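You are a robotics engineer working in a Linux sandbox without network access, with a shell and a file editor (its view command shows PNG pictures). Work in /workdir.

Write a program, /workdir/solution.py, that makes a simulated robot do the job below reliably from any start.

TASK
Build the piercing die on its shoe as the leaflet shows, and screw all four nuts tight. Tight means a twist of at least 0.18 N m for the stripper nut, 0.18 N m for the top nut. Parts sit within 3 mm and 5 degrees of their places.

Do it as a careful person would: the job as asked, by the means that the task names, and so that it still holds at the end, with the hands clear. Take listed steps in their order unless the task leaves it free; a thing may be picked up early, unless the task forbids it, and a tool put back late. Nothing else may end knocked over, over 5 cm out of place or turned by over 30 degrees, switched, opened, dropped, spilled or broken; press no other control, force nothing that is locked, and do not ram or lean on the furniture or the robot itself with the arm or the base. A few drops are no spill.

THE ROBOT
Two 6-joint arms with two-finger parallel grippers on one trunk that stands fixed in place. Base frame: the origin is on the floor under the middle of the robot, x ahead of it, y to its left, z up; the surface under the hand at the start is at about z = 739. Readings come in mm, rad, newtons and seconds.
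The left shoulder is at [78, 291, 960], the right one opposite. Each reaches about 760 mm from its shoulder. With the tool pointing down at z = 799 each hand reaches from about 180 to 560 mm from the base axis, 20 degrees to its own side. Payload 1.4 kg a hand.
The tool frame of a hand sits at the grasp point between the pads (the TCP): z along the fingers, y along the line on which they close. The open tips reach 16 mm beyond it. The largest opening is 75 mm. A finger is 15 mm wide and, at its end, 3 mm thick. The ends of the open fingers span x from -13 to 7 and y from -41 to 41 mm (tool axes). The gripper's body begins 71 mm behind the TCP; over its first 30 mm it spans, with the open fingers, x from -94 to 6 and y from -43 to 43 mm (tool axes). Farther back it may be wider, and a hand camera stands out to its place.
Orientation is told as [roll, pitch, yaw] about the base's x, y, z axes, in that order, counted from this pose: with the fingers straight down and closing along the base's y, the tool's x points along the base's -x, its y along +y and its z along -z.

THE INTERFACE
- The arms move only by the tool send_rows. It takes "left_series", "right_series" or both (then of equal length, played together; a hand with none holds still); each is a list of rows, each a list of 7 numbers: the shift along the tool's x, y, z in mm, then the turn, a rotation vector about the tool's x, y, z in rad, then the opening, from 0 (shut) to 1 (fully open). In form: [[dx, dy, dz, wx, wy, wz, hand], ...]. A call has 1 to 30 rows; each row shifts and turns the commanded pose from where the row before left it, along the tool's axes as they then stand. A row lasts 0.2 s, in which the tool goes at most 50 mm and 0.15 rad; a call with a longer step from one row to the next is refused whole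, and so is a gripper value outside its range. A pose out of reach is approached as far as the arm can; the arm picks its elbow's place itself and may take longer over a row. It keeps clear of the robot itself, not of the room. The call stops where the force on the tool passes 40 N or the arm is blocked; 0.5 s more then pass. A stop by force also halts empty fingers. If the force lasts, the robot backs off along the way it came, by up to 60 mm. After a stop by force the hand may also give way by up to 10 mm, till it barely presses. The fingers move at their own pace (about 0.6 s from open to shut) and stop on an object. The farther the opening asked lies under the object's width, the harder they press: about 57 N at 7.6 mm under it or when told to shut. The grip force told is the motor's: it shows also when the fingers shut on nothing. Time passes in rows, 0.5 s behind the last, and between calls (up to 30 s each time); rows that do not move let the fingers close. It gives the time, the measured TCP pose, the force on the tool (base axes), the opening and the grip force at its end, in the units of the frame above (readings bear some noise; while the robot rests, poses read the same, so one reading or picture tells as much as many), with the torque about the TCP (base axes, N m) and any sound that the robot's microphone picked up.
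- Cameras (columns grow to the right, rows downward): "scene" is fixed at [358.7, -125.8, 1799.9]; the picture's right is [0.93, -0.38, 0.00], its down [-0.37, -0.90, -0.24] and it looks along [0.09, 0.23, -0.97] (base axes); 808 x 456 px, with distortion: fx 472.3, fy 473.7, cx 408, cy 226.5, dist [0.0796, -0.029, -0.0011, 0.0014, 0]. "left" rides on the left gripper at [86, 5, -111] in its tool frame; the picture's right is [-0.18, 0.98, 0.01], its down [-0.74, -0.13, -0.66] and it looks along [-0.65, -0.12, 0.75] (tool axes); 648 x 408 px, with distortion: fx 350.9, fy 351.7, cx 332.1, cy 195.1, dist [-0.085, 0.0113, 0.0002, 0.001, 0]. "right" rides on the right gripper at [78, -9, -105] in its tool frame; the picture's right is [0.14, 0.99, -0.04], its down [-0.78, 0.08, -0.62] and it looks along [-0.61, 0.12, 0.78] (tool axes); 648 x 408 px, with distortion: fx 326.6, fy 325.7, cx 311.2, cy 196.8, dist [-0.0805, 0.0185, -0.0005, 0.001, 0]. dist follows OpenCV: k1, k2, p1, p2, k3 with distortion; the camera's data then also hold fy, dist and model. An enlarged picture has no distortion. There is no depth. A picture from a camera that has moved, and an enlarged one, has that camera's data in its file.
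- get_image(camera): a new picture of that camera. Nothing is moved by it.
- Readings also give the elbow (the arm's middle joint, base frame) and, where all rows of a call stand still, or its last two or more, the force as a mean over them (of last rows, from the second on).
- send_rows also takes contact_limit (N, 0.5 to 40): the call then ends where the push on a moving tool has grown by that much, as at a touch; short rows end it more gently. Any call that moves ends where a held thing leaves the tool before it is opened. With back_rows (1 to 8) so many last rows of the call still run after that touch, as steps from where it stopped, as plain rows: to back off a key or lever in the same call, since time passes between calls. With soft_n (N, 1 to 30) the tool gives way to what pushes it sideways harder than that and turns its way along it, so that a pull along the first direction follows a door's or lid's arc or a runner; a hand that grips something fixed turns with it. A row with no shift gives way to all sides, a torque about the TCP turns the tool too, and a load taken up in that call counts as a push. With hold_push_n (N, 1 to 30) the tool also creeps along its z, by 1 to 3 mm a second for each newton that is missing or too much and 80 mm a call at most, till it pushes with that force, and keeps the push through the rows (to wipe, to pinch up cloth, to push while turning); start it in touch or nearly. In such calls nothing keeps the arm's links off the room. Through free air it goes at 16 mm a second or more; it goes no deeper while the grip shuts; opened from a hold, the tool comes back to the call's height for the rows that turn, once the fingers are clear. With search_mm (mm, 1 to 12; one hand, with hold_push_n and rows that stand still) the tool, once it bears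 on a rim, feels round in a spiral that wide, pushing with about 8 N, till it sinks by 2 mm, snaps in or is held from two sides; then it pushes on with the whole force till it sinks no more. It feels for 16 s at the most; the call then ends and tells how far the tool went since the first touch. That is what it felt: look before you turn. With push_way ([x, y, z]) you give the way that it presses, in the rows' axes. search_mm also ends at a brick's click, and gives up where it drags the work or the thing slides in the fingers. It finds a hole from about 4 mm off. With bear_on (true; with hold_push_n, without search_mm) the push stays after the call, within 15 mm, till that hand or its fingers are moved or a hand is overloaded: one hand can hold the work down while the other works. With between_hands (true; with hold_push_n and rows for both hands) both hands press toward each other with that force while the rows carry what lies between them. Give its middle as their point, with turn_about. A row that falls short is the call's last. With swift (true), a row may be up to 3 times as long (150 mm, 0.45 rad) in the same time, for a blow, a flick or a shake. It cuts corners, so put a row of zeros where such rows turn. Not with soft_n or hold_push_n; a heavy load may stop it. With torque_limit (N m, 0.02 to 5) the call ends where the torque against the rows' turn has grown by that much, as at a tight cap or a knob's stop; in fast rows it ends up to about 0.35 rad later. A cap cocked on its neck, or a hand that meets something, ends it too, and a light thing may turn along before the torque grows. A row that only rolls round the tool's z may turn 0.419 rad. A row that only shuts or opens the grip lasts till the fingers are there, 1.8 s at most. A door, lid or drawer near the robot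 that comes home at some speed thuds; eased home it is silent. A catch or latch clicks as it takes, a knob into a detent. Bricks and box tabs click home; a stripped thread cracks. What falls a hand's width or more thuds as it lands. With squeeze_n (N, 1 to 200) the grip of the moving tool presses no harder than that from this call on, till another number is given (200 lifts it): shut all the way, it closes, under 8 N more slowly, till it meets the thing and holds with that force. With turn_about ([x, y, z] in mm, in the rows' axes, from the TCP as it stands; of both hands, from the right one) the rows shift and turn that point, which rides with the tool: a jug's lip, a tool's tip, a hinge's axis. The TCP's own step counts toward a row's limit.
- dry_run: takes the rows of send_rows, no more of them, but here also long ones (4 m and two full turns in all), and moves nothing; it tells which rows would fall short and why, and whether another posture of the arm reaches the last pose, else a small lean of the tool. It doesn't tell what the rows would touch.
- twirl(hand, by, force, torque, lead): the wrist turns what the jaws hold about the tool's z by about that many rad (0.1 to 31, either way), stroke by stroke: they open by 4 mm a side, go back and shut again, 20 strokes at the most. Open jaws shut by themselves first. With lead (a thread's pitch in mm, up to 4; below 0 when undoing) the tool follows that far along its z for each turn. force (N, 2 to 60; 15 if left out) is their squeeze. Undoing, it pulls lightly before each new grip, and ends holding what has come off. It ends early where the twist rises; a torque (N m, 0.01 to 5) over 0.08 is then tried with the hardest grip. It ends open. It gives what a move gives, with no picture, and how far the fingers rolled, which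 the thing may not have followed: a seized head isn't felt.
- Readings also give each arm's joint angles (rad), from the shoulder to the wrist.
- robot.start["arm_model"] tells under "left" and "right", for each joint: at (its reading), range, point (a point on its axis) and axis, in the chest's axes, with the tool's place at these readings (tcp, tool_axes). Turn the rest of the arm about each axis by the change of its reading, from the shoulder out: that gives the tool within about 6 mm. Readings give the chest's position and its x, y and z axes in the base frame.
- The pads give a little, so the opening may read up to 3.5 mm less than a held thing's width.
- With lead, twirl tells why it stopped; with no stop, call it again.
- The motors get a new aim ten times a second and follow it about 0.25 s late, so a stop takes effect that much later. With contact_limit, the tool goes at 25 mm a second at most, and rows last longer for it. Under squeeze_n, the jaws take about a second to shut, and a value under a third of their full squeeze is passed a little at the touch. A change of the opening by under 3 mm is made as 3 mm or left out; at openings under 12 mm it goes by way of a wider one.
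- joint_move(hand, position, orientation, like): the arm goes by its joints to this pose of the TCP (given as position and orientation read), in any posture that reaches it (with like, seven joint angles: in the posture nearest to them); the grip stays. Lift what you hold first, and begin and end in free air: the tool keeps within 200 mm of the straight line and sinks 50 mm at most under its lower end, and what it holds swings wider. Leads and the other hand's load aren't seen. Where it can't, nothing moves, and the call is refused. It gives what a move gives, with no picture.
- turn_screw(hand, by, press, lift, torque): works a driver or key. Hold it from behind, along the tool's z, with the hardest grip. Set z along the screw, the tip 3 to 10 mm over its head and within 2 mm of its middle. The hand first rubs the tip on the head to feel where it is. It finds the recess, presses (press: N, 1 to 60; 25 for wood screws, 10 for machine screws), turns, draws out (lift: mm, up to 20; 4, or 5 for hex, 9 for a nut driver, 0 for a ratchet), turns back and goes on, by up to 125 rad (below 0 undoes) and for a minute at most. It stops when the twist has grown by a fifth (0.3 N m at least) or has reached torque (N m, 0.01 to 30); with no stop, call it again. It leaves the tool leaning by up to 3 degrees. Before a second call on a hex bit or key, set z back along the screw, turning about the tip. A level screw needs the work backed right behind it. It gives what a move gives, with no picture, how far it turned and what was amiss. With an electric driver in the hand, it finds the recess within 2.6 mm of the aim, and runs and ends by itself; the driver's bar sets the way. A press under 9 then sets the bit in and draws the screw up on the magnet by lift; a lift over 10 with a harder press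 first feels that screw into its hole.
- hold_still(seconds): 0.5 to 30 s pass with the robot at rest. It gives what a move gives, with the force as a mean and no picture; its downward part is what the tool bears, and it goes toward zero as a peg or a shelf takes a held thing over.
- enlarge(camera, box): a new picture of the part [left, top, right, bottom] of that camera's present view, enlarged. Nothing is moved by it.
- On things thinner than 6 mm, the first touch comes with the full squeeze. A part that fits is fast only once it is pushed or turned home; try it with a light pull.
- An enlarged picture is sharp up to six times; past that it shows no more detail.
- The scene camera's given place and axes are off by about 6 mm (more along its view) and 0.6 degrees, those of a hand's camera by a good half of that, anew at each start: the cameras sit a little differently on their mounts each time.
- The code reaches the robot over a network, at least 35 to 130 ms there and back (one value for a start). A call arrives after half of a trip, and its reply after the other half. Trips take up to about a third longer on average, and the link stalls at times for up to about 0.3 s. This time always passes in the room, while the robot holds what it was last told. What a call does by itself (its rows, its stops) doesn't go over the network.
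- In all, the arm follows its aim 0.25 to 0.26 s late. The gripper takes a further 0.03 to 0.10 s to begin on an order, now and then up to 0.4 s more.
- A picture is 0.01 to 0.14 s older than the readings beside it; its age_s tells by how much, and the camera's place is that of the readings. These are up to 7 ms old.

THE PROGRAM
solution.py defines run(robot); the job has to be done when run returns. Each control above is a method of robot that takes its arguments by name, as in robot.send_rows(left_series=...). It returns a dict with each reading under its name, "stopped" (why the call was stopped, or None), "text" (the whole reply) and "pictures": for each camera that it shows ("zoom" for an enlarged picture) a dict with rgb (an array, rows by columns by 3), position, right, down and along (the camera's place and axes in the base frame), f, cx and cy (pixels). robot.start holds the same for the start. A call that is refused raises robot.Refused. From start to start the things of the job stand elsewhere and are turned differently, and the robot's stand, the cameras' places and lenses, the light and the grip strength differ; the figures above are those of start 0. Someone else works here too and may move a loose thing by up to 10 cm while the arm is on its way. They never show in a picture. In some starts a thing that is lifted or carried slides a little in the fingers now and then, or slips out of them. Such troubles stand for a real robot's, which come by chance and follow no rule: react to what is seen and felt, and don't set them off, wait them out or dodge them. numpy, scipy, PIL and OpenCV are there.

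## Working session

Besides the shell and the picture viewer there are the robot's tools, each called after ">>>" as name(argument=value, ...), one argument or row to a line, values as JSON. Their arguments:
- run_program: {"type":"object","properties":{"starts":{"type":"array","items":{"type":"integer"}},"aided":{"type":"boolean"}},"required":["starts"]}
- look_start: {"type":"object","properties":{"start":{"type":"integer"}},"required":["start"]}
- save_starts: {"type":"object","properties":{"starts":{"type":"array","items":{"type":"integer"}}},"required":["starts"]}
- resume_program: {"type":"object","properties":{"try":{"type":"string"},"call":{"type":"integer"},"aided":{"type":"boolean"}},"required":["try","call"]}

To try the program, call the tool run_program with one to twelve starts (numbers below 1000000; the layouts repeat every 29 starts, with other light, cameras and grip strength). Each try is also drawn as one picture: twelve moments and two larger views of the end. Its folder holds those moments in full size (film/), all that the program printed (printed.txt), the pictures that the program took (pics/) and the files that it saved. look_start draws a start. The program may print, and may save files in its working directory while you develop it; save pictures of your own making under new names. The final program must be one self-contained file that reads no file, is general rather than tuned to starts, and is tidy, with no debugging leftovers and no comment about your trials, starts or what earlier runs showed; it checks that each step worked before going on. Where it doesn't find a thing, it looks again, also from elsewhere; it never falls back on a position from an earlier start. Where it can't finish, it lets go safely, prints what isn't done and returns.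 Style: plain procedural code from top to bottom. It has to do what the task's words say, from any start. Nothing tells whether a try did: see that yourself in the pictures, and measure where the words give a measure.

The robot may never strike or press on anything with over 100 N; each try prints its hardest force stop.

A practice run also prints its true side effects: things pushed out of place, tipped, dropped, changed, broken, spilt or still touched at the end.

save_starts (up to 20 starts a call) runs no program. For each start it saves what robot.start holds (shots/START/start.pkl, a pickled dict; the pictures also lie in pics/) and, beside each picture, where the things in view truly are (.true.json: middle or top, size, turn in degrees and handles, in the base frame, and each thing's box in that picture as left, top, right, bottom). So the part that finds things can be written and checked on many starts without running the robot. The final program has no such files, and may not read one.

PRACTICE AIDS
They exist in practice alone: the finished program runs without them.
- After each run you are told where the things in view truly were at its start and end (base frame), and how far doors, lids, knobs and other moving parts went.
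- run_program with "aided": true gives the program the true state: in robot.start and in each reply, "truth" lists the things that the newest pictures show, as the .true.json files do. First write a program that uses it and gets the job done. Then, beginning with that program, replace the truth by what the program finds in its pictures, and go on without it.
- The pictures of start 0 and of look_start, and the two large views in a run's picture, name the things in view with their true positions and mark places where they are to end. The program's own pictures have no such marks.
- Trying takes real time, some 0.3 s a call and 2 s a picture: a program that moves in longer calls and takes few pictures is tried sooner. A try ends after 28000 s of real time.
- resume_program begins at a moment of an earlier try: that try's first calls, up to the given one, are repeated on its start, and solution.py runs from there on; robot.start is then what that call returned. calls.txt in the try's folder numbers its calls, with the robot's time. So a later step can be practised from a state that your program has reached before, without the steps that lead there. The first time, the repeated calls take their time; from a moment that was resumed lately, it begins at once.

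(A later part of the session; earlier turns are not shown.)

```bash
cd /workdir && cat src/30_arm.py
```

```text
# -------------------------------------------------------------------- arms
# Joints: swing, shoulder, elbow (0 when straight), wrist pitch, wrist sway, wrist roll.
# The readings come from the motors; arm.offset is what the true joints have more than they.

SHOULDERS = {'left': np.array([60., 300., 960.]), 'right': np.array([60., -300., 960.])}
SHOULDER_OFFSET, UPPER_ARM, FOREARM, WRIST_LINK, ELBOW_BEND = 20., 264., 252.3, 73.8, .2399
WRIST_IN_TOOL = np.array([-44., 0., -166.4])
LOWEST = np.array([-2.5, -1.5, .25, -1.52, -1.5, -2.04])
HIGHEST = np.array([2.5, 2.0, 2.75, 1.52, 1.5, 2.04])
JOINT_LAG = np.array([.0012, .0035, .001, .007, .008, .0095])
FULL_OPENING = 75.
TIP = np.array([1., 0., 16.])


def joints_of(hand, poses):
    """Inverse kinematics, also of stacked poses; out of reach the elbow comes out as 0."""
    x, y, z, place = (poses[..., :3, i] for i in range(4))
    wrist = place + WRIST_IN_TOOL[0] * x + WRIST_IN_TOOL[2] * z - SHOULDERS[hand]
    swing = np.arctan2(wrist[..., 1], wrist[..., 0])
    cos, sin = np.cos(swing), np.sin(swing)
    x_side, y_side, z_side = (axis[..., 1] * cos - axis[..., 0] * sin for axis in (x, y, z))
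    pitch = np.arctan2(z[..., 0] * cos + z[..., 1] * sin, z[..., 2]) % (2 * np.pi)
    out = np.hypot(wrist[..., 0], wrist[..., 1]) - SHOULDER_OFFSET - WRIST_LINK * np.sin(pitch)
    high = wrist[..., 2] - WRIST_LINK * np.cos(pitch)
    elbow = np.arccos(np.clip((out ** 2 + high ** 2 - UPPER_ARM ** 2 - FOREARM ** 2) / (2 * UPPER_ARM * FOREARM), -1, 1))
    shoulder = np.arctan2(out, high) - np.arctan2(FOREARM * np.sin(elbow), UPPER_ARM + FOREARM * np.cos(elbow))
    return np.stack([swing, shoulder, elbow, pitch - shoulder - elbow - ELBOW_BEND,
                     np.arcsin(np.clip(z_side, -1, 1)), np.arctan2(-x_side, y_side)], -1)


def kinematics(hand, joints):
    """The tool's pose at these joint angles, and its Jacobian."""
    swing, shoulder, elbow, bend, sway, roll = joints
    ahead, side = np.array([np.cos(swing), np.sin(swing), 0]), np.array([-np.sin(swing), np.cos(swing), 0])
    points = [SHOULDERS[hand], SHOULDERS[hand] + SHOULDER_OFFSET * ahead]
    for link, angle in ((UPPER_ARM, shoulder), (FOREARM, shoulder + elbow), (WRIST_LINK, shoulder + elbow + ELBOW_BEND + bend)):
        along = np.sin(angle) * ahead + np.cos(angle) * UP
        points.append(points[-1] + link * along)
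    across = np.cos(angle) * ahead - np.sin(angle) * UP
    z = np.cos(sway) * along + np.sin(sway) * side
    level = np.cos(sway) * side - np.sin(sway) * along
    axes = np.array([np.cos(roll) * across - np.sin(roll) * level, np.cos(roll) * level + np.sin(roll) * across, z]).T
    pose = frame(points[-1] - axes @ WRIST_IN_TOOL, axes)
    hinges = np.array([UP, side, side, side, -across, -z])
    return pose, np.hstack([np.cross(hinges, pose[:3, 3] - np.array(points + points[-1:])), hinges]).T


def joint_range(arm):
    """The true joint angles within which both they and the readings keep to the limits."""
    return LOWEST + np.maximum(arm.offset, 0), HIGHEST + np.minimum(arm.offset, 0)


def joint_margin(arm, poses):
    """How far the joint nearest to its limit is from it; for the elbow, 150 mm of reach count as 1."""
    joints, (low, high) = joints_of(arm.hand, poses), joint_range(arm)
    return np.minimum(np.minimum(joints - low, high - joints).min(-1), .43 * (joints[..., 2] ** 2 - low[2] ** 2))


def motor_pose(arm, pose):
    return kinematics(arm.hand, joints_of(arm.hand, pose) - arm.offset)[0]


def true_pose(arm, reading):
    return kinematics(arm.hand, joints_of(arm.hand, reading) + arm.offset)[0]


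def take_readings(reply):
    for hand, arm in arms.items():
        roll, pitch, yaw = reply[hand + '_orientation']
        axes = rotation([0, 0, yaw]) @ rotation([0, pitch, 0]) @ rotation([roll, 0, 0]) @ np.diag([-1., 1., -1.])
        arm.reading = frame(reply[hand + '_position'], axes)
        arm.pose = true_pose(arm, arm.reading)
        arm.opening = reply[hand + '_opening']
        arm.force = np.array(reply.get(hand + '_mean force', reply[hand + '_contact_force']))
        arm.torque = np.array(reply[hand + '_ft_torque'])
        if arm.held:
            arm.held.pose = arm.pose @ arm.hold


def row_to(arm, command):
    """The row that takes the robot's commanded pose to this one, in the tenths of a mm that it counts in."""
    step = inverse(arm.command) @ command
    row = np.r_[step[:3, 3].round(1), rotation_vector(step).round(5), arm.grip / FULL_OPENING]
    arm.command = arm.command @ frame(row[:3], rotation(row[3:6]))
    return row.tolist()


def play(arm, poses, rest=1, **limits):
    """Sends a row for each of these true poses, leading each joint by its friction, and then rows of rest."""
    joints = joints_of(arm.hand, arm.reading)
    rows = []
    for pose in poses:
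        wanted = joints_of(arm.hand, pose) - arm.offset
        wanted += JOINT_LAG * np.clip((wanted - joints) / .001, -1, 1)
        joints = np.clip(joints, wanted - JOINT_LAG, wanted + JOINT_LAG)
        start = arm.command
        move = difference(start, kinematics(arm.hand, wanted)[0])
        count = 1 + int(max(length(move[:3]) / 49, length(move[3:]) / .149) / (3 if limits.get('swift') else 1))
        rows += [row_to(arm, stepped(start, move * (i + 1) / count)) for i in range(count)]
        arm.aim = pose
    rows += [row_to(arm, arm.command)] * rest
    for first in range(0, len(rows), 30):
        reply = world.robot.send_rows(**{arm.hand + '_series': rows[first:first + 30]}, **limits)
        take_readings(reply)
        if reply['stopped'] or any('out of reach' in key for key in reply):
            arm.command, arm.aim = arm.reading, arm.pose
            break
    if arm.held and (arm.opening < .5 * arm.width or 'left the tool' in str(reply['stopped'])):
        thing, arm.held = arm.held, None
        raise Missing(thing)
    return reply


def gentle(count):
    """Shares of a way, row by row, with a gentle start and end."""
    speeds = np.minimum(1, .4 * np.minimum(np.arange(count) + 1, count - np.arange(count)))
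    return np.cumsum(speeds) / speeds.sum()


def paced(path, step, turn):
    """Poses along a path of poses, at most a step and a turn apart."""
    moves = np.array([difference(a, b) for a, b in zip(path, path[1:])])
    marks = np.r_[0, np.cumsum(np.maximum(length(moves[:, :3]) / step, length(moves[:, 3:]) / turn) + 1e-9)]
    places = np.interp(gentle(int(np.ceil(marks[-1] + min(marks[-1], 1.5)))) * marks[-1], marks, np.arange(len(path)))
    legs = np.minimum(places.astype(int), len(moves) - 1)
    return [stepped(path[leg], moves[leg] * (place - leg)) for leg, place in zip(legs, places)]


def glide(arm, goal, step=15., rest=1, **limits):
    """Moves the aim in a straight line."""
    return play(arm, paced([arm.aim, goal], step, .13), rest, **limits)


def set_grip(arm, opening, rest=3, **limits):
    arm.grip = float(np.clip(opening, 0, FULL_OPENING))
    play(arm, [], rest, **limits)


def within_reach(arm, pose):
    """The pose, pitched forward and drawn in as far as the joints ask for."""
    ahead = unit((pose[:3, 3] - SHOULDERS[arm.hand]) * [1, 1, 0])
    low, high = joint_range(arm)
    for _ in range(60):
        joints = joints_of(arm.hand, pose)
        if joints[2] > low[2] and joints[3] < high[3]:
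            break
        pose = shifted(turned(pose, .015 * np.cross(ahead, UP)), -.5 * ahead)
    return kinematics(arm.hand, np.clip(joints, low, high))[0]


def travel(arm, goal):
    """Moves to a goal over everything that stands on the bench: up, across and down."""
    goal = within_reach(arm, goal)
    for _ in range(3):
        play(arm, paced(free_path(arm, goal), 20 if arm.held else 40, .13))
        if length(difference(arm.pose, goal)[:3]) < 14:
            arm.command = stepped(arm.command, difference(arm.aim, arm.pose) * .3)
            return
        arm.aim = arm.pose
    raise Unfinished('the %s arm is held up on its way' % arm.hand)


def free_path(arm, goal):
    ends = (within_reach(arm, arm.aim), goal)
    for height in np.arange(min(end[2, 3] for end in ends), world.table + 330, 20):
        columns = [[end] + [within_reach(arm, shifted(end, rise * UP))
                            for rise in np.arange(height - end[2, 3], 0, -20)[::-1]] for end in ends]
        first, last = (joints_of(arm.hand, column[-1]) for column in columns)
        across = [kinematics(arm.hand, joints)[0] for joints in np.linspace(first, last, 3 + int(abs(last - first).max() / .06))]
        across = [within_reach(arm, shifted(pose, max(0, height - pose[2, 3]) * UP)) for pose in across]
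        room = clearance(np.array(across), body_points(arm), obstacles(arm.held))
        away = np.min([length(np.array(across)[:, :3, 3] - end[:3, 3]) for end in ends], 0)
        if np.all(room > np.minimum(25, .5 * away - 2)):
            break
    return [arm.aim] + columns[0] + across[1:-1] + columns[1][::-1]


# -------------------------------------------------------------- collisions

# Sections of a finger: z, x of its front edge, thickness; its back is flat.
FINGER = np.array([[16, -4, 3.4], [6, -13, 5.2], [-11, -26, 8.2], [-54, -52, 25.5], [-71, -60, 25.5]])
FINGER_BACK = 6.5
TRUNK = np.array([slab(394, 940, 0, 0, 832)] + [rod(x, y, 156, 0, 1000) for x, y, _ in SHOULDERS.values()])


def hand_points(arm, opening, grain=3.):
    """Balls (x, y, z, radius) that cover the hand, in the tool's frame."""
    balls = []
    for z in np.r_[np.arange(16, -20, -.8 * grain), np.arange(-20, -70, -2 * grain)]:
        front, thick = (np.interp(-z, -FINGER[:, 0], FINGER[:, i]) for i in (1, 2))
        corners = np.array([(front, 0), (front, thick), (FINGER_BACK, thick), (FINGER_BACK, 0)])
        rim = [point for a, b in zip(corners, corners[1:])
               for point in np.linspace(a, b, 1 + int(length(b - a) / grain / (1.4 if z > -20 else 3)), endpoint=False)]
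        balls += [(x, side * (opening / 2 + y), z, 0) for x, y in rim + [corners[-1]] for side in (1, -1)]
    balls += [(x, y, -76, 13) for x in (-80, -55, -30, -5) for y in (-36, -18, 0, 18, 36)]
    balls += [(-44, y, -112, 12) for y in (-90, -70, 70, 90)]
    eye = arm.mount[:3, 3] - 10 * arm.mount[:3, 2]
    balls += [(*eye, 30), (45, 0, -125, 24), (-44, 0, -120, 52), (*WRIST_IN_TOOL, 50)]
    return np.array(balls, float)


def body_points(arm):
    """Balls that cover the hand and what it holds."""
    balls = hand_points(arm, max(arm.opening, arm.grip), 8)
    if arm.held:
        long, wide, _, _, top = solids_of(arm.held)[0, 2:7]
        faces = [(x, y, z) for x in np.linspace(-long, long, 7) for y in (-wide, 0, wide) for z in (0, top / 2, top)]
        balls = np.vstack([balls, np.c_[carry(arm.hold, faces), np.zeros(len(faces))]])
    return balls


def cover_of(thing):
    """A level pose and solids in its frame that cover a thing."""
    if lean_of(thing.pose) < .2:
        return level(thing.pose), solids_of(thing)
    pose = upright(middle_of(thing), yaw_of(thing.pose))
    long, wide, top = carry(inverse(pose), box_corners(thing)).max(0)
    return pose, np.array([slab(2 * long, 2 * wide, 0, 0, top)])


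def beside(points, solid):
    """How far points lie outside a solid's outline."""
    x, y, long, wide, radius = solid[:5]
    past = abs(points[..., :2] - [x, y]) - [long - radius, wide - radius]
    return length(np.maximum(past, 0)) + np.minimum(past.max(-1), 0) - radius


def clearance(poses, balls, things, bench=True):
    """Least distance of the balls, at each of the tool's poses, from the trunk, the things and all that is under them."""
    points = (balls[:, :3] @ poses[:, :3, :3].transpose(0, 2, 1) + poses[:, None, :3, 3]).astype(np.float32)
    radii = np.broadcast_to(balls[:, 3], points.shape[:2])
    room = points[..., 2] - world.table - radii if bench else np.full(radii.shape, 30.)
    for pose, solids in [(frame(), TRUNK)] + [cover_of(thing) for thing in things]:
        near = points[..., 2] - radii < pose[2, 3] + solids[:, 6].max() + 30
        extent = abs(pose[:2, :2]) @ (abs(solids[:, :2]) + solids[:, 2:4]).max(0)
        for axis in (0, 1):
            near &= abs(points[..., axis] - pose[axis, 3]) - radii < extent[axis] + 30
        if near.any():
            local = carry(inverse(pose), points[near])
            gap = room[near]
            for solid in solids:
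                flat, high = beside(local, solid), local[:, 2] - solid[6]
                outside = np.hypot(np.maximum(flat, 0), np.maximum(high, 0))
                gap = np.minimum(gap, outside + np.minimum(np.maximum(flat, high), 0) - radii[near])
            room[near] = gap
    return room.min(1)
```

```bash
cd /workdir && cat src/40_vision.py src/50_calib.py
```

```text
# ------------------------------------------------------------------ seeing

def camera_pose(picture):
    return frame(picture['position'], np.array([picture['right'], picture['down'], picture['along']]).T)


def make_view(picture, arm=None):
    """A picture without distortion, with the camera's true pose."""
    lens = np.array([[picture['f'], 0, picture['cx']], [0, picture.get('fy', picture['f']), picture['cy']], [0, 0, 1.]])
    rgb = picture['rgb']
    if 'dist' in picture:
        maps = cv2.initUndistortRectifyMap(lens, np.array(picture['dist'], float), None, lens, rgb.shape[1::-1], cv2.CV_32FC1)
        rgb = cv2.remap(rgb, *maps, cv2.INTER_CUBIC, borderMode=cv2.BORDER_REPLICATE)
    view = Record(rgb=rgb, lens=lens, pose=camera_pose(picture), tool=None, levels={})
    if arm:
        view.tool, view.opening = arm.pose, arm.opening
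        view.pose = arm.pose @ arm.mount @ inverse(arm.reading @ arm.told_mount) @ view.pose
    view.pose[:3, :3] = rotation(rotation_vector(view.pose))
    return view


def smoothed(view, blur):
    if blur not in view.levels:
        view.levels[blur] = cv2.GaussianBlur(view.rgb.astype(np.float32), (0, 0), .7 * blur)
    return view.levels[blur]


def pixels(lens, points):
    return points[..., :2] / points[..., 2:] * np.diag(lens)[:2] + lens[:2, 2]


def sample(image, places):
    return cv2.remap(image, places.astype(np.float32), None, cv2.INTER_LINEAR, borderMode=cv2.BORDER_REPLICATE)


def whole_view(arm):
    return make_view(world.robot.get_image(camera=arm.hand)['pictures'][arm.hand], arm)


def look(arm, points):
    """An enlarged view of these points from the hand's camera; the whole picture if they are out of it."""
    height, width = arm.picture_size
    seen = carry(inverse(arm.pose @ arm.mount), points)
    seen[:, 2] = np.maximum(seen[:, 2], 5)
    spread = np.minimum((seen[:, :2] ** 2).sum(1) / seen[:, 2] ** 2, 1.5)
    seen[:, :2] *= (1 + arm.distortion[0] * spread + arm.distortion[1] * spread ** 2)[:, None]
    places = pixels(arm.lens, seen)
    middle = (places.min(0) + places.max(0)) / 2
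    half = np.maximum(places.max(0) - middle, [width / 9, height / 9])
    box = np.clip(np.r_[middle - half, middle + half], 0, [width, height] * 2).astype(int)
    if min(box[2:] - box[:2]) < 30:
        return whole_view(arm)
    return make_view(world.robot.enlarge(camera=arm.hand, box=box.tolist())['pictures']['zoom'], arm)


def red_outline(view, distance):
    """The view with only the redness left and the gaps closed between the coils of a spring at that distance."""
    red, green, blue = smoothed(view, 2).transpose(2, 0, 1)
    redness = np.clip((red - np.maximum(green, blue) - 1.5 * np.maximum(green - blue, 0)) / (red + green + blue + 20) - .04, 0, .12)
    gap = 2 * int(2.2 * view.lens[0, 0] / distance) + 1
    closed = cv2.morphologyEx((1600 * redness).astype(np.uint8), cv2.MORPH_CLOSE, cv2.getStructuringElement(cv2.MORPH_ELLIPSE, (gap, gap)))
    return Record(**{**vars(view), 'rgb': np.dstack([closed] * 3), 'levels': {}})


def look_at(arm, thing, points):
    """An enlarged view of these points, made fit for finding a thing's edges."""
    view = look(arm, points)
    return red_outline(view, length(middle_of(thing) - view.pose[:3, 3])) if thing.shape.material == 'red' else view


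def outline(x, y, long, wide, radius, z, step):
    """Points round a rounded rectangle, anticlockwise, and the outline's direction at each."""
    points, ways = [], []
    count = max(3, round(radius * np.pi / 2 / step))
    for quarter, signs in enumerate(((1, 1), (-1, 1), (-1, -1), (1, -1))):
        centre = np.array([x + signs[0] * (long - radius), y + signs[1] * (wide - radius), z])
        angles = (quarter + (np.arange(count) + .5) / count) * np.pi / 2
        side = 2 * ((long, wide)[quarter % 2] - radius)
        straight = round(side / step / 1.5)
        along = np.r_[np.zeros(count), (np.arange(straight) + .5) / max(straight, 1) * side]
        angles = np.r_[angles, np.full(straight, (quarter + 1) * np.pi / 2)]
        ways.append(np.stack([-np.sin(angles), np.cos(angles), 0 * angles], 1))
        points.append(centre + radius * np.stack([np.cos(angles), np.sin(angles), 0 * angles], 1) + along[:, None] * ways[-1])
    return np.vstack(points), np.vstack(ways)


PRISM_FACES = np.array([[np.cos(a), np.sin(a), 0] for a in np.arange(16) * np.pi / 8] + [UP, -UP])


def solid_hull(solid, grow):
    x, y, long, wide, radius, foot, top, chamfer = solid
    sides = PRISM_FACES[:16, :2]
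    return PRISM_FACES, np.r_[sides @ [x, y] + abs(sides) @ [long - radius, wide - radius] + .98 * radius, top, -foot] + grow


def hand_hulls(opening):
    hulls = [(np.vstack([np.eye(3), -np.eye(3)]), np.array([9, 62, -61, 95, 62, 120.]))]
    for side in (1, -1):
        for (z0, front0, thick0), (z1, front1, thick1) in zip(FINGER[:3], FINGER[1:]):
            slope, taper = (front1 - front0) / (z1 - z0), (thick1 - thick0) / (z1 - z0)
            faces = np.array([[1, 0, 0], [-1, 0, slope], [0, -side, 0], [0, side, -taper], UP, -UP])
            limits = np.array([FINGER_BACK, slope * z0 - front0, -opening / 2, opening / 2 + thick0 - taper * z0, z0, -z1])
            hulls.append((faces, limits + length(faces)))
    return hulls


def hidden(points, eye, hulls):
    """Which points have one of the convex hulls between them and the eye."""
    covered = np.zeros(len(points), bool)
    for faces, limits in hulls:
        rates = (eye - points) @ faces.T
        rates[abs(rates) < 1e-9] = 1e-9
        reach = (limits - points @ faces.T) / rates
        covered |= np.where(rates < 0, reach, 0).max(1, initial=0) < np.where(rates > 0, reach, 1).min(1, initial=1)
    return covered


def model_edges(form, eye, step):
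    """Points on the edges of a shape that an eye sees, with the edges' directions, at nominal size."""
    parts = []
    for x, y, long, wide, radius, foot, top, chamfer in form.solids:
        parts.append(outline(x, y, long - chamfer, wide - chamfer, radius - chamfer, top, step))
        points, ways = outline(x, y, long, wide, radius, foot, step)
        facing = ((unit(eye - points)[:, :2] * ways[:, 1::-1]) @ [1, -1] > .1) | (eye[2] < foot)
        parts.append((points[facing], ways[facing]))
        heights = np.arange(foot + step / 2, top - chamfer, step)
        for corner in {(sx * (long - radius), sy * (wide - radius)) for sx in (1, -1) for sy in (1, -1)}:
            sight = eye[:2] - [x, y] - corner
            for side in (1, -1) if length(sight) > 1.5 * radius else ():
                angle = np.arctan2(sight[1], sight[0]) + side * np.arccos(radius / length(sight))
                outward = np.array([np.cos(angle), np.sin(angle)])
                if min(outward * corner) > -1e-6:
                    parts.append((np.r_[radius * outward + corner + [x, y], 0] + np.outer(heights, UP), np.outer(0 * heights + side, UP)))
    for x, y, diameter, z in form.holes:
        points, ways = outline(x, y, diameter / 2, diameter / 2, diameter / 2, z if eye[2] > 0 else 0, .7 * step)
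        parts.append((points, -ways))
    points, ways = (np.vstack(group) for group in zip(*parts))
    seen = ~hidden(points, eye, [solid_hull(solid, -.15) for solid in form.solids])
    return points[seen], ways[seen]


def in_sight(view, points, others=()):
    """Which points lie in the picture, with neither the fingers nor other things before them."""
    height, width = view.rgb.shape[:2]
    eye = view.pose[:3, 3]
    seen = carry(inverse(view.pose), points)
    places = pixels(view.lens, seen)
    clear = (seen[:, 2] > 10) & (places > 4).all(1) & (places < [width - 5, height - 5]).all(1)
    blinds = [] if view.tool is None else [(view.tool, hand_hulls(view.opening))]
    middle = points.mean(0)
    spread = length(points - middle).max() / length(middle - eye)
    for other in others:
        size = np.hypot(other.shape.radius, other.shape.top / 2) * world.scale
        sight = middle_of(other) - eye
        if length(unit(sight) - unit(middle - eye)) < spread + size / length(sight):
            blinds.append((other.pose, [solid_hull(solid, .8) for solid in solids_of(other)]))
    for pose, hulls in blinds:
        back = inverse(pose)
        clear[clear] = ~hidden(carry(back, points[clear]), carry(back, eye), hulls)
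    return clear


def visible_edges(view, thing, pose, others, step):
    points, ways = model_edges(thing.shape, carry(inverse(pose), view.pose[:3, 3]) / world.scale, step)
    points = points * world.scale
    clear = in_sight(view, carry(pose, points), others)
    return points[clear], ways[clear]


def edge_pixels(view, pose, points, ways):
    """Where edge points fall in the picture, and the edges' normals there."""
    relative = inverse(view.pose) @ pose
    places = pixels(view.lens, carry(relative, points))
    along = unit(pixels(view.lens, carry(relative, points + .01 * ways)) - places)
    return places, along[:, ::-1] * [-1, 1]


def crossings(view, places, normals, reach):
    """Edges of the picture along each normal within reach (pixels): their offsets and how clear they are."""
    blur = int(np.clip(round(reach / 7), 1, 4))
    steps = np.arange(-np.ceil(reach / blur) - 1.5, np.ceil(reach / blur) + 1.6, .5) * blur
    lines = places[:, None] + steps[None, :, None] * normals[:, None]
    aside = normals[:, None, ::-1] * [blur, -blur]
    before, on, after = (sample(smoothed(view, blur), lines + side * aside) for side in (-1, 0, 1))
    profile = (before + on + after) / 3
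    slope = length(profile[:, 2:] - profile[:, :-2])
    low, middle, high = slope[:, :-2], slope[:, 1:-1], slope[:, 2:]
    peak = (middle > low) & (middle >= high)
    offsets = steps[2:-2] + peak * blur * .25 * (low - high) / np.minimum(low - 2 * middle + high, -1e-6)
    doubt = (1.5 + .05 * profile[:, 2:-2].mean(2)) ** 2 + 1.5 * length(after - before)[:, 2:-2] ** 2
    return offsets, peak * middle ** 2 / (middle ** 2 + doubt) * np.sqrt(middle / (middle.max(1, keepdims=True) + 1e-6))


def fit_edges(views, edges_in, pose, spread, reaches, expected, about):
    """Draws a model's edges onto those of the pictures, from coarse to fine reaches (mm).

    spread is the uncertainty of the expected pose: shift and turn along the axes of the frame about.
    Gives the pose, the share of the edges that were found, their number and the pose's covariance.
    """
    mount = inverse(about) @ expected
    axes = mount[:3, :3]
    root = np.block([[axes, np.cross(mount[:3, 3], axes.T).T], [0 * axes, axes]]) / np.array(spread)[:, None]
    prior = root.T @ root
    for reach in reaches:
        found = []
        for view in views:
            points, ways = edges_in(view, pose)
            if len(points) > 5:
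                places, normals = edge_pixels(view, pose, points, ways)
                per_mm = view.lens[0, 0] / length(carry(pose, points.mean(0)) - view.pose[:3, 3])
                span = max(2.5, reach * per_mm)
                found.append((view, points, places, normals, per_mm, span, *crossings(view, places, normals, span)))
        if not found:
            return Record(pose=expected, share=0., count=0, covariance=np.linalg.inv(prior))
        for narrow in np.geomspace(2, 6, 4):
            error = inverse(expected) @ pose
            matrix, vector = prior.copy(), -prior @ np.r_[error[:3, 3], rotation_vector(error)]
            support = []
            for view, points, places, normals, per_mm, span, offsets, clarity in found:
                relative = inverse(view.pose) @ pose
                seen = carry(relative, points)
                misses = offsets - ((pixels(view.lens, seen) - places) * normals).sum(1)[:, None]
                weights = clarity * np.exp(-.5 * (misses / max(.5, span / narrow)) ** 2)
                total = weights.sum(1)
                slopes = normals * np.diag(view.lens)[:2]
                slopes = np.c_[slopes, -(slopes * seen[:, :2]).sum(1) / seen[:, 2]] / seen[:, 2:] @ relative[:3, :3]
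                jacobian = np.c_[slopes, np.cross(points, slopes)]
                trust = total / (total + .15) / (.4 ** 2 + (.2 * per_mm) ** 2 + (.5 * span / narrow) ** 2)
                matrix += jacobian.T @ (jacobian * trust[:, None])
                vector += jacobian.T @ (trust * (weights * misses).sum(1) / (total + 1e-9))
                support.append(np.minimum(1.5 * total, 1))
            step = np.linalg.solve(matrix, vector)
            pose = pose @ frame(step[:3], rotation(step[3:]))
    support = np.concatenate(support)
    return Record(pose=pose, share=support.mean(), count=len(support), covariance=np.linalg.inv(matrix))


def fit_thing(views, thing, spread, reaches=(3, 1.5, .8), start=None, about=None):
    """Fits a thing's pose; spread counts along the base's axes at the thing's foot unless another frame is given."""
    others = obstacles(thing)
    step = 1.5 if thing.shape.radius < 30 else 2.5
    found = fit_edges(views, lambda view, pose: visible_edges(view, thing, pose, others, step), thing.pose if start is None else start,
                      spread, reaches, thing.pose, frame(thing.pose[:3, 3]) if about is None else about)
    if thing.shape.circular:
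        found.pose = found.pose @ upright((0, 0, 0), -yaw_of(inverse(thing.pose) @ found.pose))
    return found


def edge_field(image):
    """The direction of the picture's edges as a doubled angle, of length 1 where they are clear."""
    across, down = (cv2.Sobel(image, cv2.CV_32F, *order, scale=1 / 8) for order in ((1, 0), (0, 1)))
    xx, yy, xy = ((a * b).sum(2) for a, b in ((across, across), (down, down), (across, down)))
    return np.dstack([xx - yy, 2 * xy]) / (xx + yy + (1.5 + .05 * image.mean(2)) ** 2)[..., None]


def doubled(normals):
    return np.stack([normals[:, 0] ** 2 - normals[:, 1] ** 2, 2 * normals[:, 0] * normals[:, 1]], 1).astype(np.float32)


def search_picture(view, thing, reach, rolls=(0,), depths=(1,), grain=1.):
    """The pose, shifted across the line of sight by up to reach, at which a thing's edges match best."""
    eye = view.pose[:3, 3]
    sight = middle_of(thing) - eye
    shrink = min(1., length(sight) / view.lens[0, 0] / grain)
    small = cv2.resize(view.rgb, None, fx=shrink, fy=shrink, interpolation=cv2.INTER_AREA).astype(np.float32)
    span = int(reach * shrink * view.lens[0, 0] / length(sight)) + 1
    field = cv2.GaussianBlur(edge_field(cv2.GaussianBlur(small, (0, 0), .6)), (0, 0), 1)
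    field = np.pad(field, ((2 * span,) * 2, (2 * span,) * 2, (0, 0)))
    points, ways = visible_edges(view, thing, thing.pose, obstacles(thing), 3 * grain)
    best, best_pose = 0, thing.pose
    for roll in rolls:
        for depth in depths:
            pose = shifted(turned(thing.pose, roll * unit(sight), eye), (depth - 1) * sight)
            places, normals = edge_pixels(view, pose, points, ways)
            scores = np.zeros((2 * span + 1,) * 2, np.float32)
            for (column, row), way in zip(((places + .5) * shrink).astype(int) + span, doubled(normals)):
                if 0 <= column < small.shape[1] + 2 * span and 0 <= row < small.shape[0] + 2 * span:
                    scores += field[row:row + 2 * span + 1, column:column + 2 * span + 1] @ way
            if scores.max() > best:
                offset = (np.array(np.unravel_index(scores.argmax(), scores.shape))[::-1] - span) / shrink
                ray = view.pose[:3, :3].T @ sight
                ray = view.pose[:3, :3] @ (ray / ray[2] + np.r_[offset / view.lens[0, 0], 0])
                best, best_pose = scores.max(), turned(pose, np.cross(unit(sight), unit(ray)), eye)
    return best_pose


# ------------------------------------------------------------- calibration

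JOINT_DOUBT = np.array([.025, .015, .02, .06, .03, .03])
MOUNT_DOUBT = np.array([3.5, 3.5, 3.5, .005, .005, .005])


def start_up(robot):
    cv2.setNumThreads(1)
    vars(world).update(robot=robot, scale=1., table=739., sightings=[], bench=np.full(16, 1e3), chance=np.random.default_rng(0), variety=0.)
    world.shoe = new_thing('shoe', frame([450, 0, world.table]))
    world.shoe.seat = frame()
    world.things = [world.shoe]
    for hand in HANDS:
        arms[hand] = Record(hand=hand, offset=np.zeros(6), mount_error=np.zeros(6), held=None, grip=FULL_OPENING, fingers=None, tare=0.)
    take_readings(robot.start)
    for hand, arm in arms.items():
        picture = robot.start['pictures'][hand]
        view = make_view(picture)
        arm.command = arm.reading
        arm.aim, arm.lens, arm.distortion, arm.picture_size = arm.pose, view.lens, picture['dist'], view.rgb.shape[:2]
        arm.mount = arm.told_mount = inverse(arm.reading) @ view.pose


def other_arm(arm):
    return arms[HANDS[arm.hand == 'left']]


def bearing(arm, place):
    return np.arctan2(*(place - SHOULDERS[arm.hand])[1::-1])


def viewpoint(arm, place, yaw, tilt, height):
    """The tool's pose, so high over a place, from which its camera sees the place clear of the fingers."""
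    axes = tool_axes(yaw, tilt)
    window = np.array([40., 0., 16.])
    sight = axes @ (window - arm.mount[:3, 3])
    return frame(place - axes @ window + sight * (height + (axes @ window)[2]) / sight[2], axes)


def park(arm):
    side = np.sign(SHOULDERS[arm.hand][1])
    arm.grip = 0. if arm.held else FULL_OPENING
    goal = frame([270, 430 * side, world.table + 230], tool_axes(.5 * side, .15))
    if length(difference(arm.aim, goal)[:3]) > 30:
        travel(arm, goal)


def solve_calibration():
    """Fits both arms' joint offsets and camera mounts, the shoe's pose and the parts' size to all sightings of the shoe."""
    shoe = world.shoe
    doubt = np.r_[JOINT_DOUBT, MOUNT_DOUBT, JOINT_DOUBT, MOUNT_DOUBT, 30, 30, 10, .3, .05]
    for _ in range(6):
        values = np.concatenate([np.r_[arm.offset, arm.mount_error] for arm in arms.values()] + [[0, 0, world.table - 739, 0, world.scale - 1]])
        matrix, vector = np.diag(1 / doubt ** 2), -values / doubt ** 2
        for hand, joints, seen in world.sightings:
            arm, first = arms[hand], 12 * HANDS.index(hand)
            tool, rates = kinematics(hand, joints + arm.offset)
            camera = tool @ arm.mount
            found = camera @ frame(seen[:3, 3] * world.scale, seen[:3, :3])
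            jacobian = np.zeros((6, 29))
            jacobian[:, first:first + 6] = rates
            jacobian[:3, first:first + 6] += np.cross(rates[3:].T, found[:3, 3] - tool[:3, 3]).T
            jacobian[:3, first + 6:first + 9] = jacobian[3:, first + 9:first + 12] = tool[:3, :3]
            jacobian[:3, first + 9:first + 12] = np.cross(tool[:3, :3].T, found[:3, 3] - camera[:3, 3]).T
            jacobian[[0, 1, 2, 5], [24, 25, 26, 27]] = -1
            jacobian[:3, 28] = camera[:3, :3] @ seen[:3, 3]
            noise = np.array([.9, .9, .9, .005, .005, .004])
            miss = difference(found, shoe.pose) / noise
            jacobian /= noise[:, None]
            trust = 1 / max(1, length(miss) / 5)
            matrix += trust * jacobian.T @ jacobian
            vector += trust * jacobian.T @ miss
        for first, arm in zip((6, 18), arms.values()):
            if arm.fingers:
                lever = arm.mount[:3, :3] @ arm.fingers.place
                jacobian = np.hstack([np.eye(3), np.cross(np.eye(3), lever).T])
                matrix[first:first + 6, first:first + 6] += jacobian.T @ arm.fingers.trust @ jacobian
                vector[first:first + 6] -= jacobian.T @ arm.fingers.trust @ (arm.mount[:3, 3] + lever)
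        step = np.linalg.solve(matrix, vector)
        for first, arm in zip((0, 12), arms.values()):
            aim = motor_pose(arm, arm.aim)
            arm.offset = arm.offset + step[first:first + 6]
            arm.mount_error = arm.mount_error + step[first + 6:first + 12]
            arm.mount = stepped(arm.told_mount, arm.mount_error)
            arm.aim, arm.pose = true_pose(arm, aim), true_pose(arm, arm.reading)
        shoe.pose = stepped(shoe.pose, np.r_[step[24:27], 0, 0, step[27]])
        world.table, world.scale = shoe.pose[2, 3], world.scale + step[28]


def finger_edges(opening):
    """Points on the outline that the camera sees of the fingers, and its directions."""
    points, ways = [], []
    for side in (1, -1):
        back = [(FINGER_BACK, side * (opening / 2 + thick), z) for z, _, thick in FINGER[:4]]
        front = [(x, side * (opening / 2), z) for z, x, _ in FINGER[:4]]
        for line in (np.array(back), np.array(front)):
            for start, end in zip(line, line[1:]):
                points += list(np.linspace(start, end, 14)[1:-1])
                ways += [unit(end - start)] * 12
    return np.array(points), np.array(ways)


def sight_fingers(arm, views):
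    """Finds the fingers' outline in views with different backgrounds."""
    for view in views:
        view.pose = inverse(view.tool) @ view.pose
    fits = [fit_edges(views, lambda view, pose: finger_edges(view.opening), frame([0, y, z]), [3, 3, 3, .002, .002, .002], (3, 1.5, .8), frame(), frame())
            for y in (-2, 2) for z in (-3, 3)]
    found = max(fits, key=lambda fit: fit.share)
    if found.share > .35:
        arm.fingers = Record(place=carry(inverse(arm.mount), found.pose[:3, 3]), trust=np.linalg.inv(20 * found.covariance[:3, :3] + .1 * np.eye(3)))
    return found


def sight_shoe(arm, first):
    """Measures the shoe from where the hand is and adds that to the calibration."""
    shoe = world.shoe
    view = look(arm, box_corners(shoe, 70 if first else 25))
    if first:
        start = search_picture(view, shoe, 80, np.linspace(-.16, .16, 9), (.9, .95, 1, 1.05, 1.1), 2.)
    else:
        start = search_picture(view, shoe, 25, (-.04, 0, .04), (.97, 1, 1.03), 1.5)
    found = fit_thing([view], shoe, [40, 40, 40, .15, .15, .15], (6, 3, 1.5, .8), start)
    if found.share > .45 and found.count > 150:
        seen = inverse(arm.pose @ arm.mount) @ found.pose
        world.sightings.append((arm.hand, joints_of(arm.hand, arm.reading), frame(seen[:3, 3] / world.scale, seen[:3, :3])))
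        solve_calibration()
    return found


def calibrate(arm):
    """Looks at the shoe from many sides, to learn where the hand and its camera truly are; tells whether that worked."""
    stations = [(0, .1, 190), (-.6, -.15, 150), (-1.2, .3, 140), (-1.7, -.1, 180), (-1.6, .15, 130), (-.7, .45, 150),
                (0, -.2, 130), (.1, .5, 130), (.7, .05, 200), (1.2, .4, 150), (1.7, .1, 130), (1.3, -.2, 160), (.5, .2, 130)]
    count = lambda: sum(hand == arm.hand for hand, _, _ in world.sightings)
    for turn, tilt, height in stations:
        middle = carry(world.shoe.pose, [0, 0, 22])
        goal = within_reach(arm, viewpoint(arm, middle, bearing(arm, middle) + turn, tilt, height))
        balls = body_points(arm)
        goal = within_reach(arm, shifted(goal, max(0, world.table + 138 - min(carry(goal, balls[:, :3])[:, 2] - balls[:, 3])) * UP))
        if clearance(goal[None], balls, [])[0] > 20:
            with suppress(Unfinished):
                travel(arm, goal)
                sight_shoe(arm, count() < 2)
    views = []
    away = np.sign(420 - arm.pose[0, 3])
    for opening, shift in ((FULL_OPENING, 0), (45, 30), (FULL_OPENING, 30)):
        arm.grip = opening
        glide(arm, within_reach(arm, shifted(arm.aim, [away * shift, 0, 0])), rest=4)
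        views.append(look(arm, carry(arm.pose, finger_edges(opening + 10)[0] + [0, 0, 6])))
    sight_fingers(arm, views)
    solve_calibration()
    park(arm)
    return count() > 5
```

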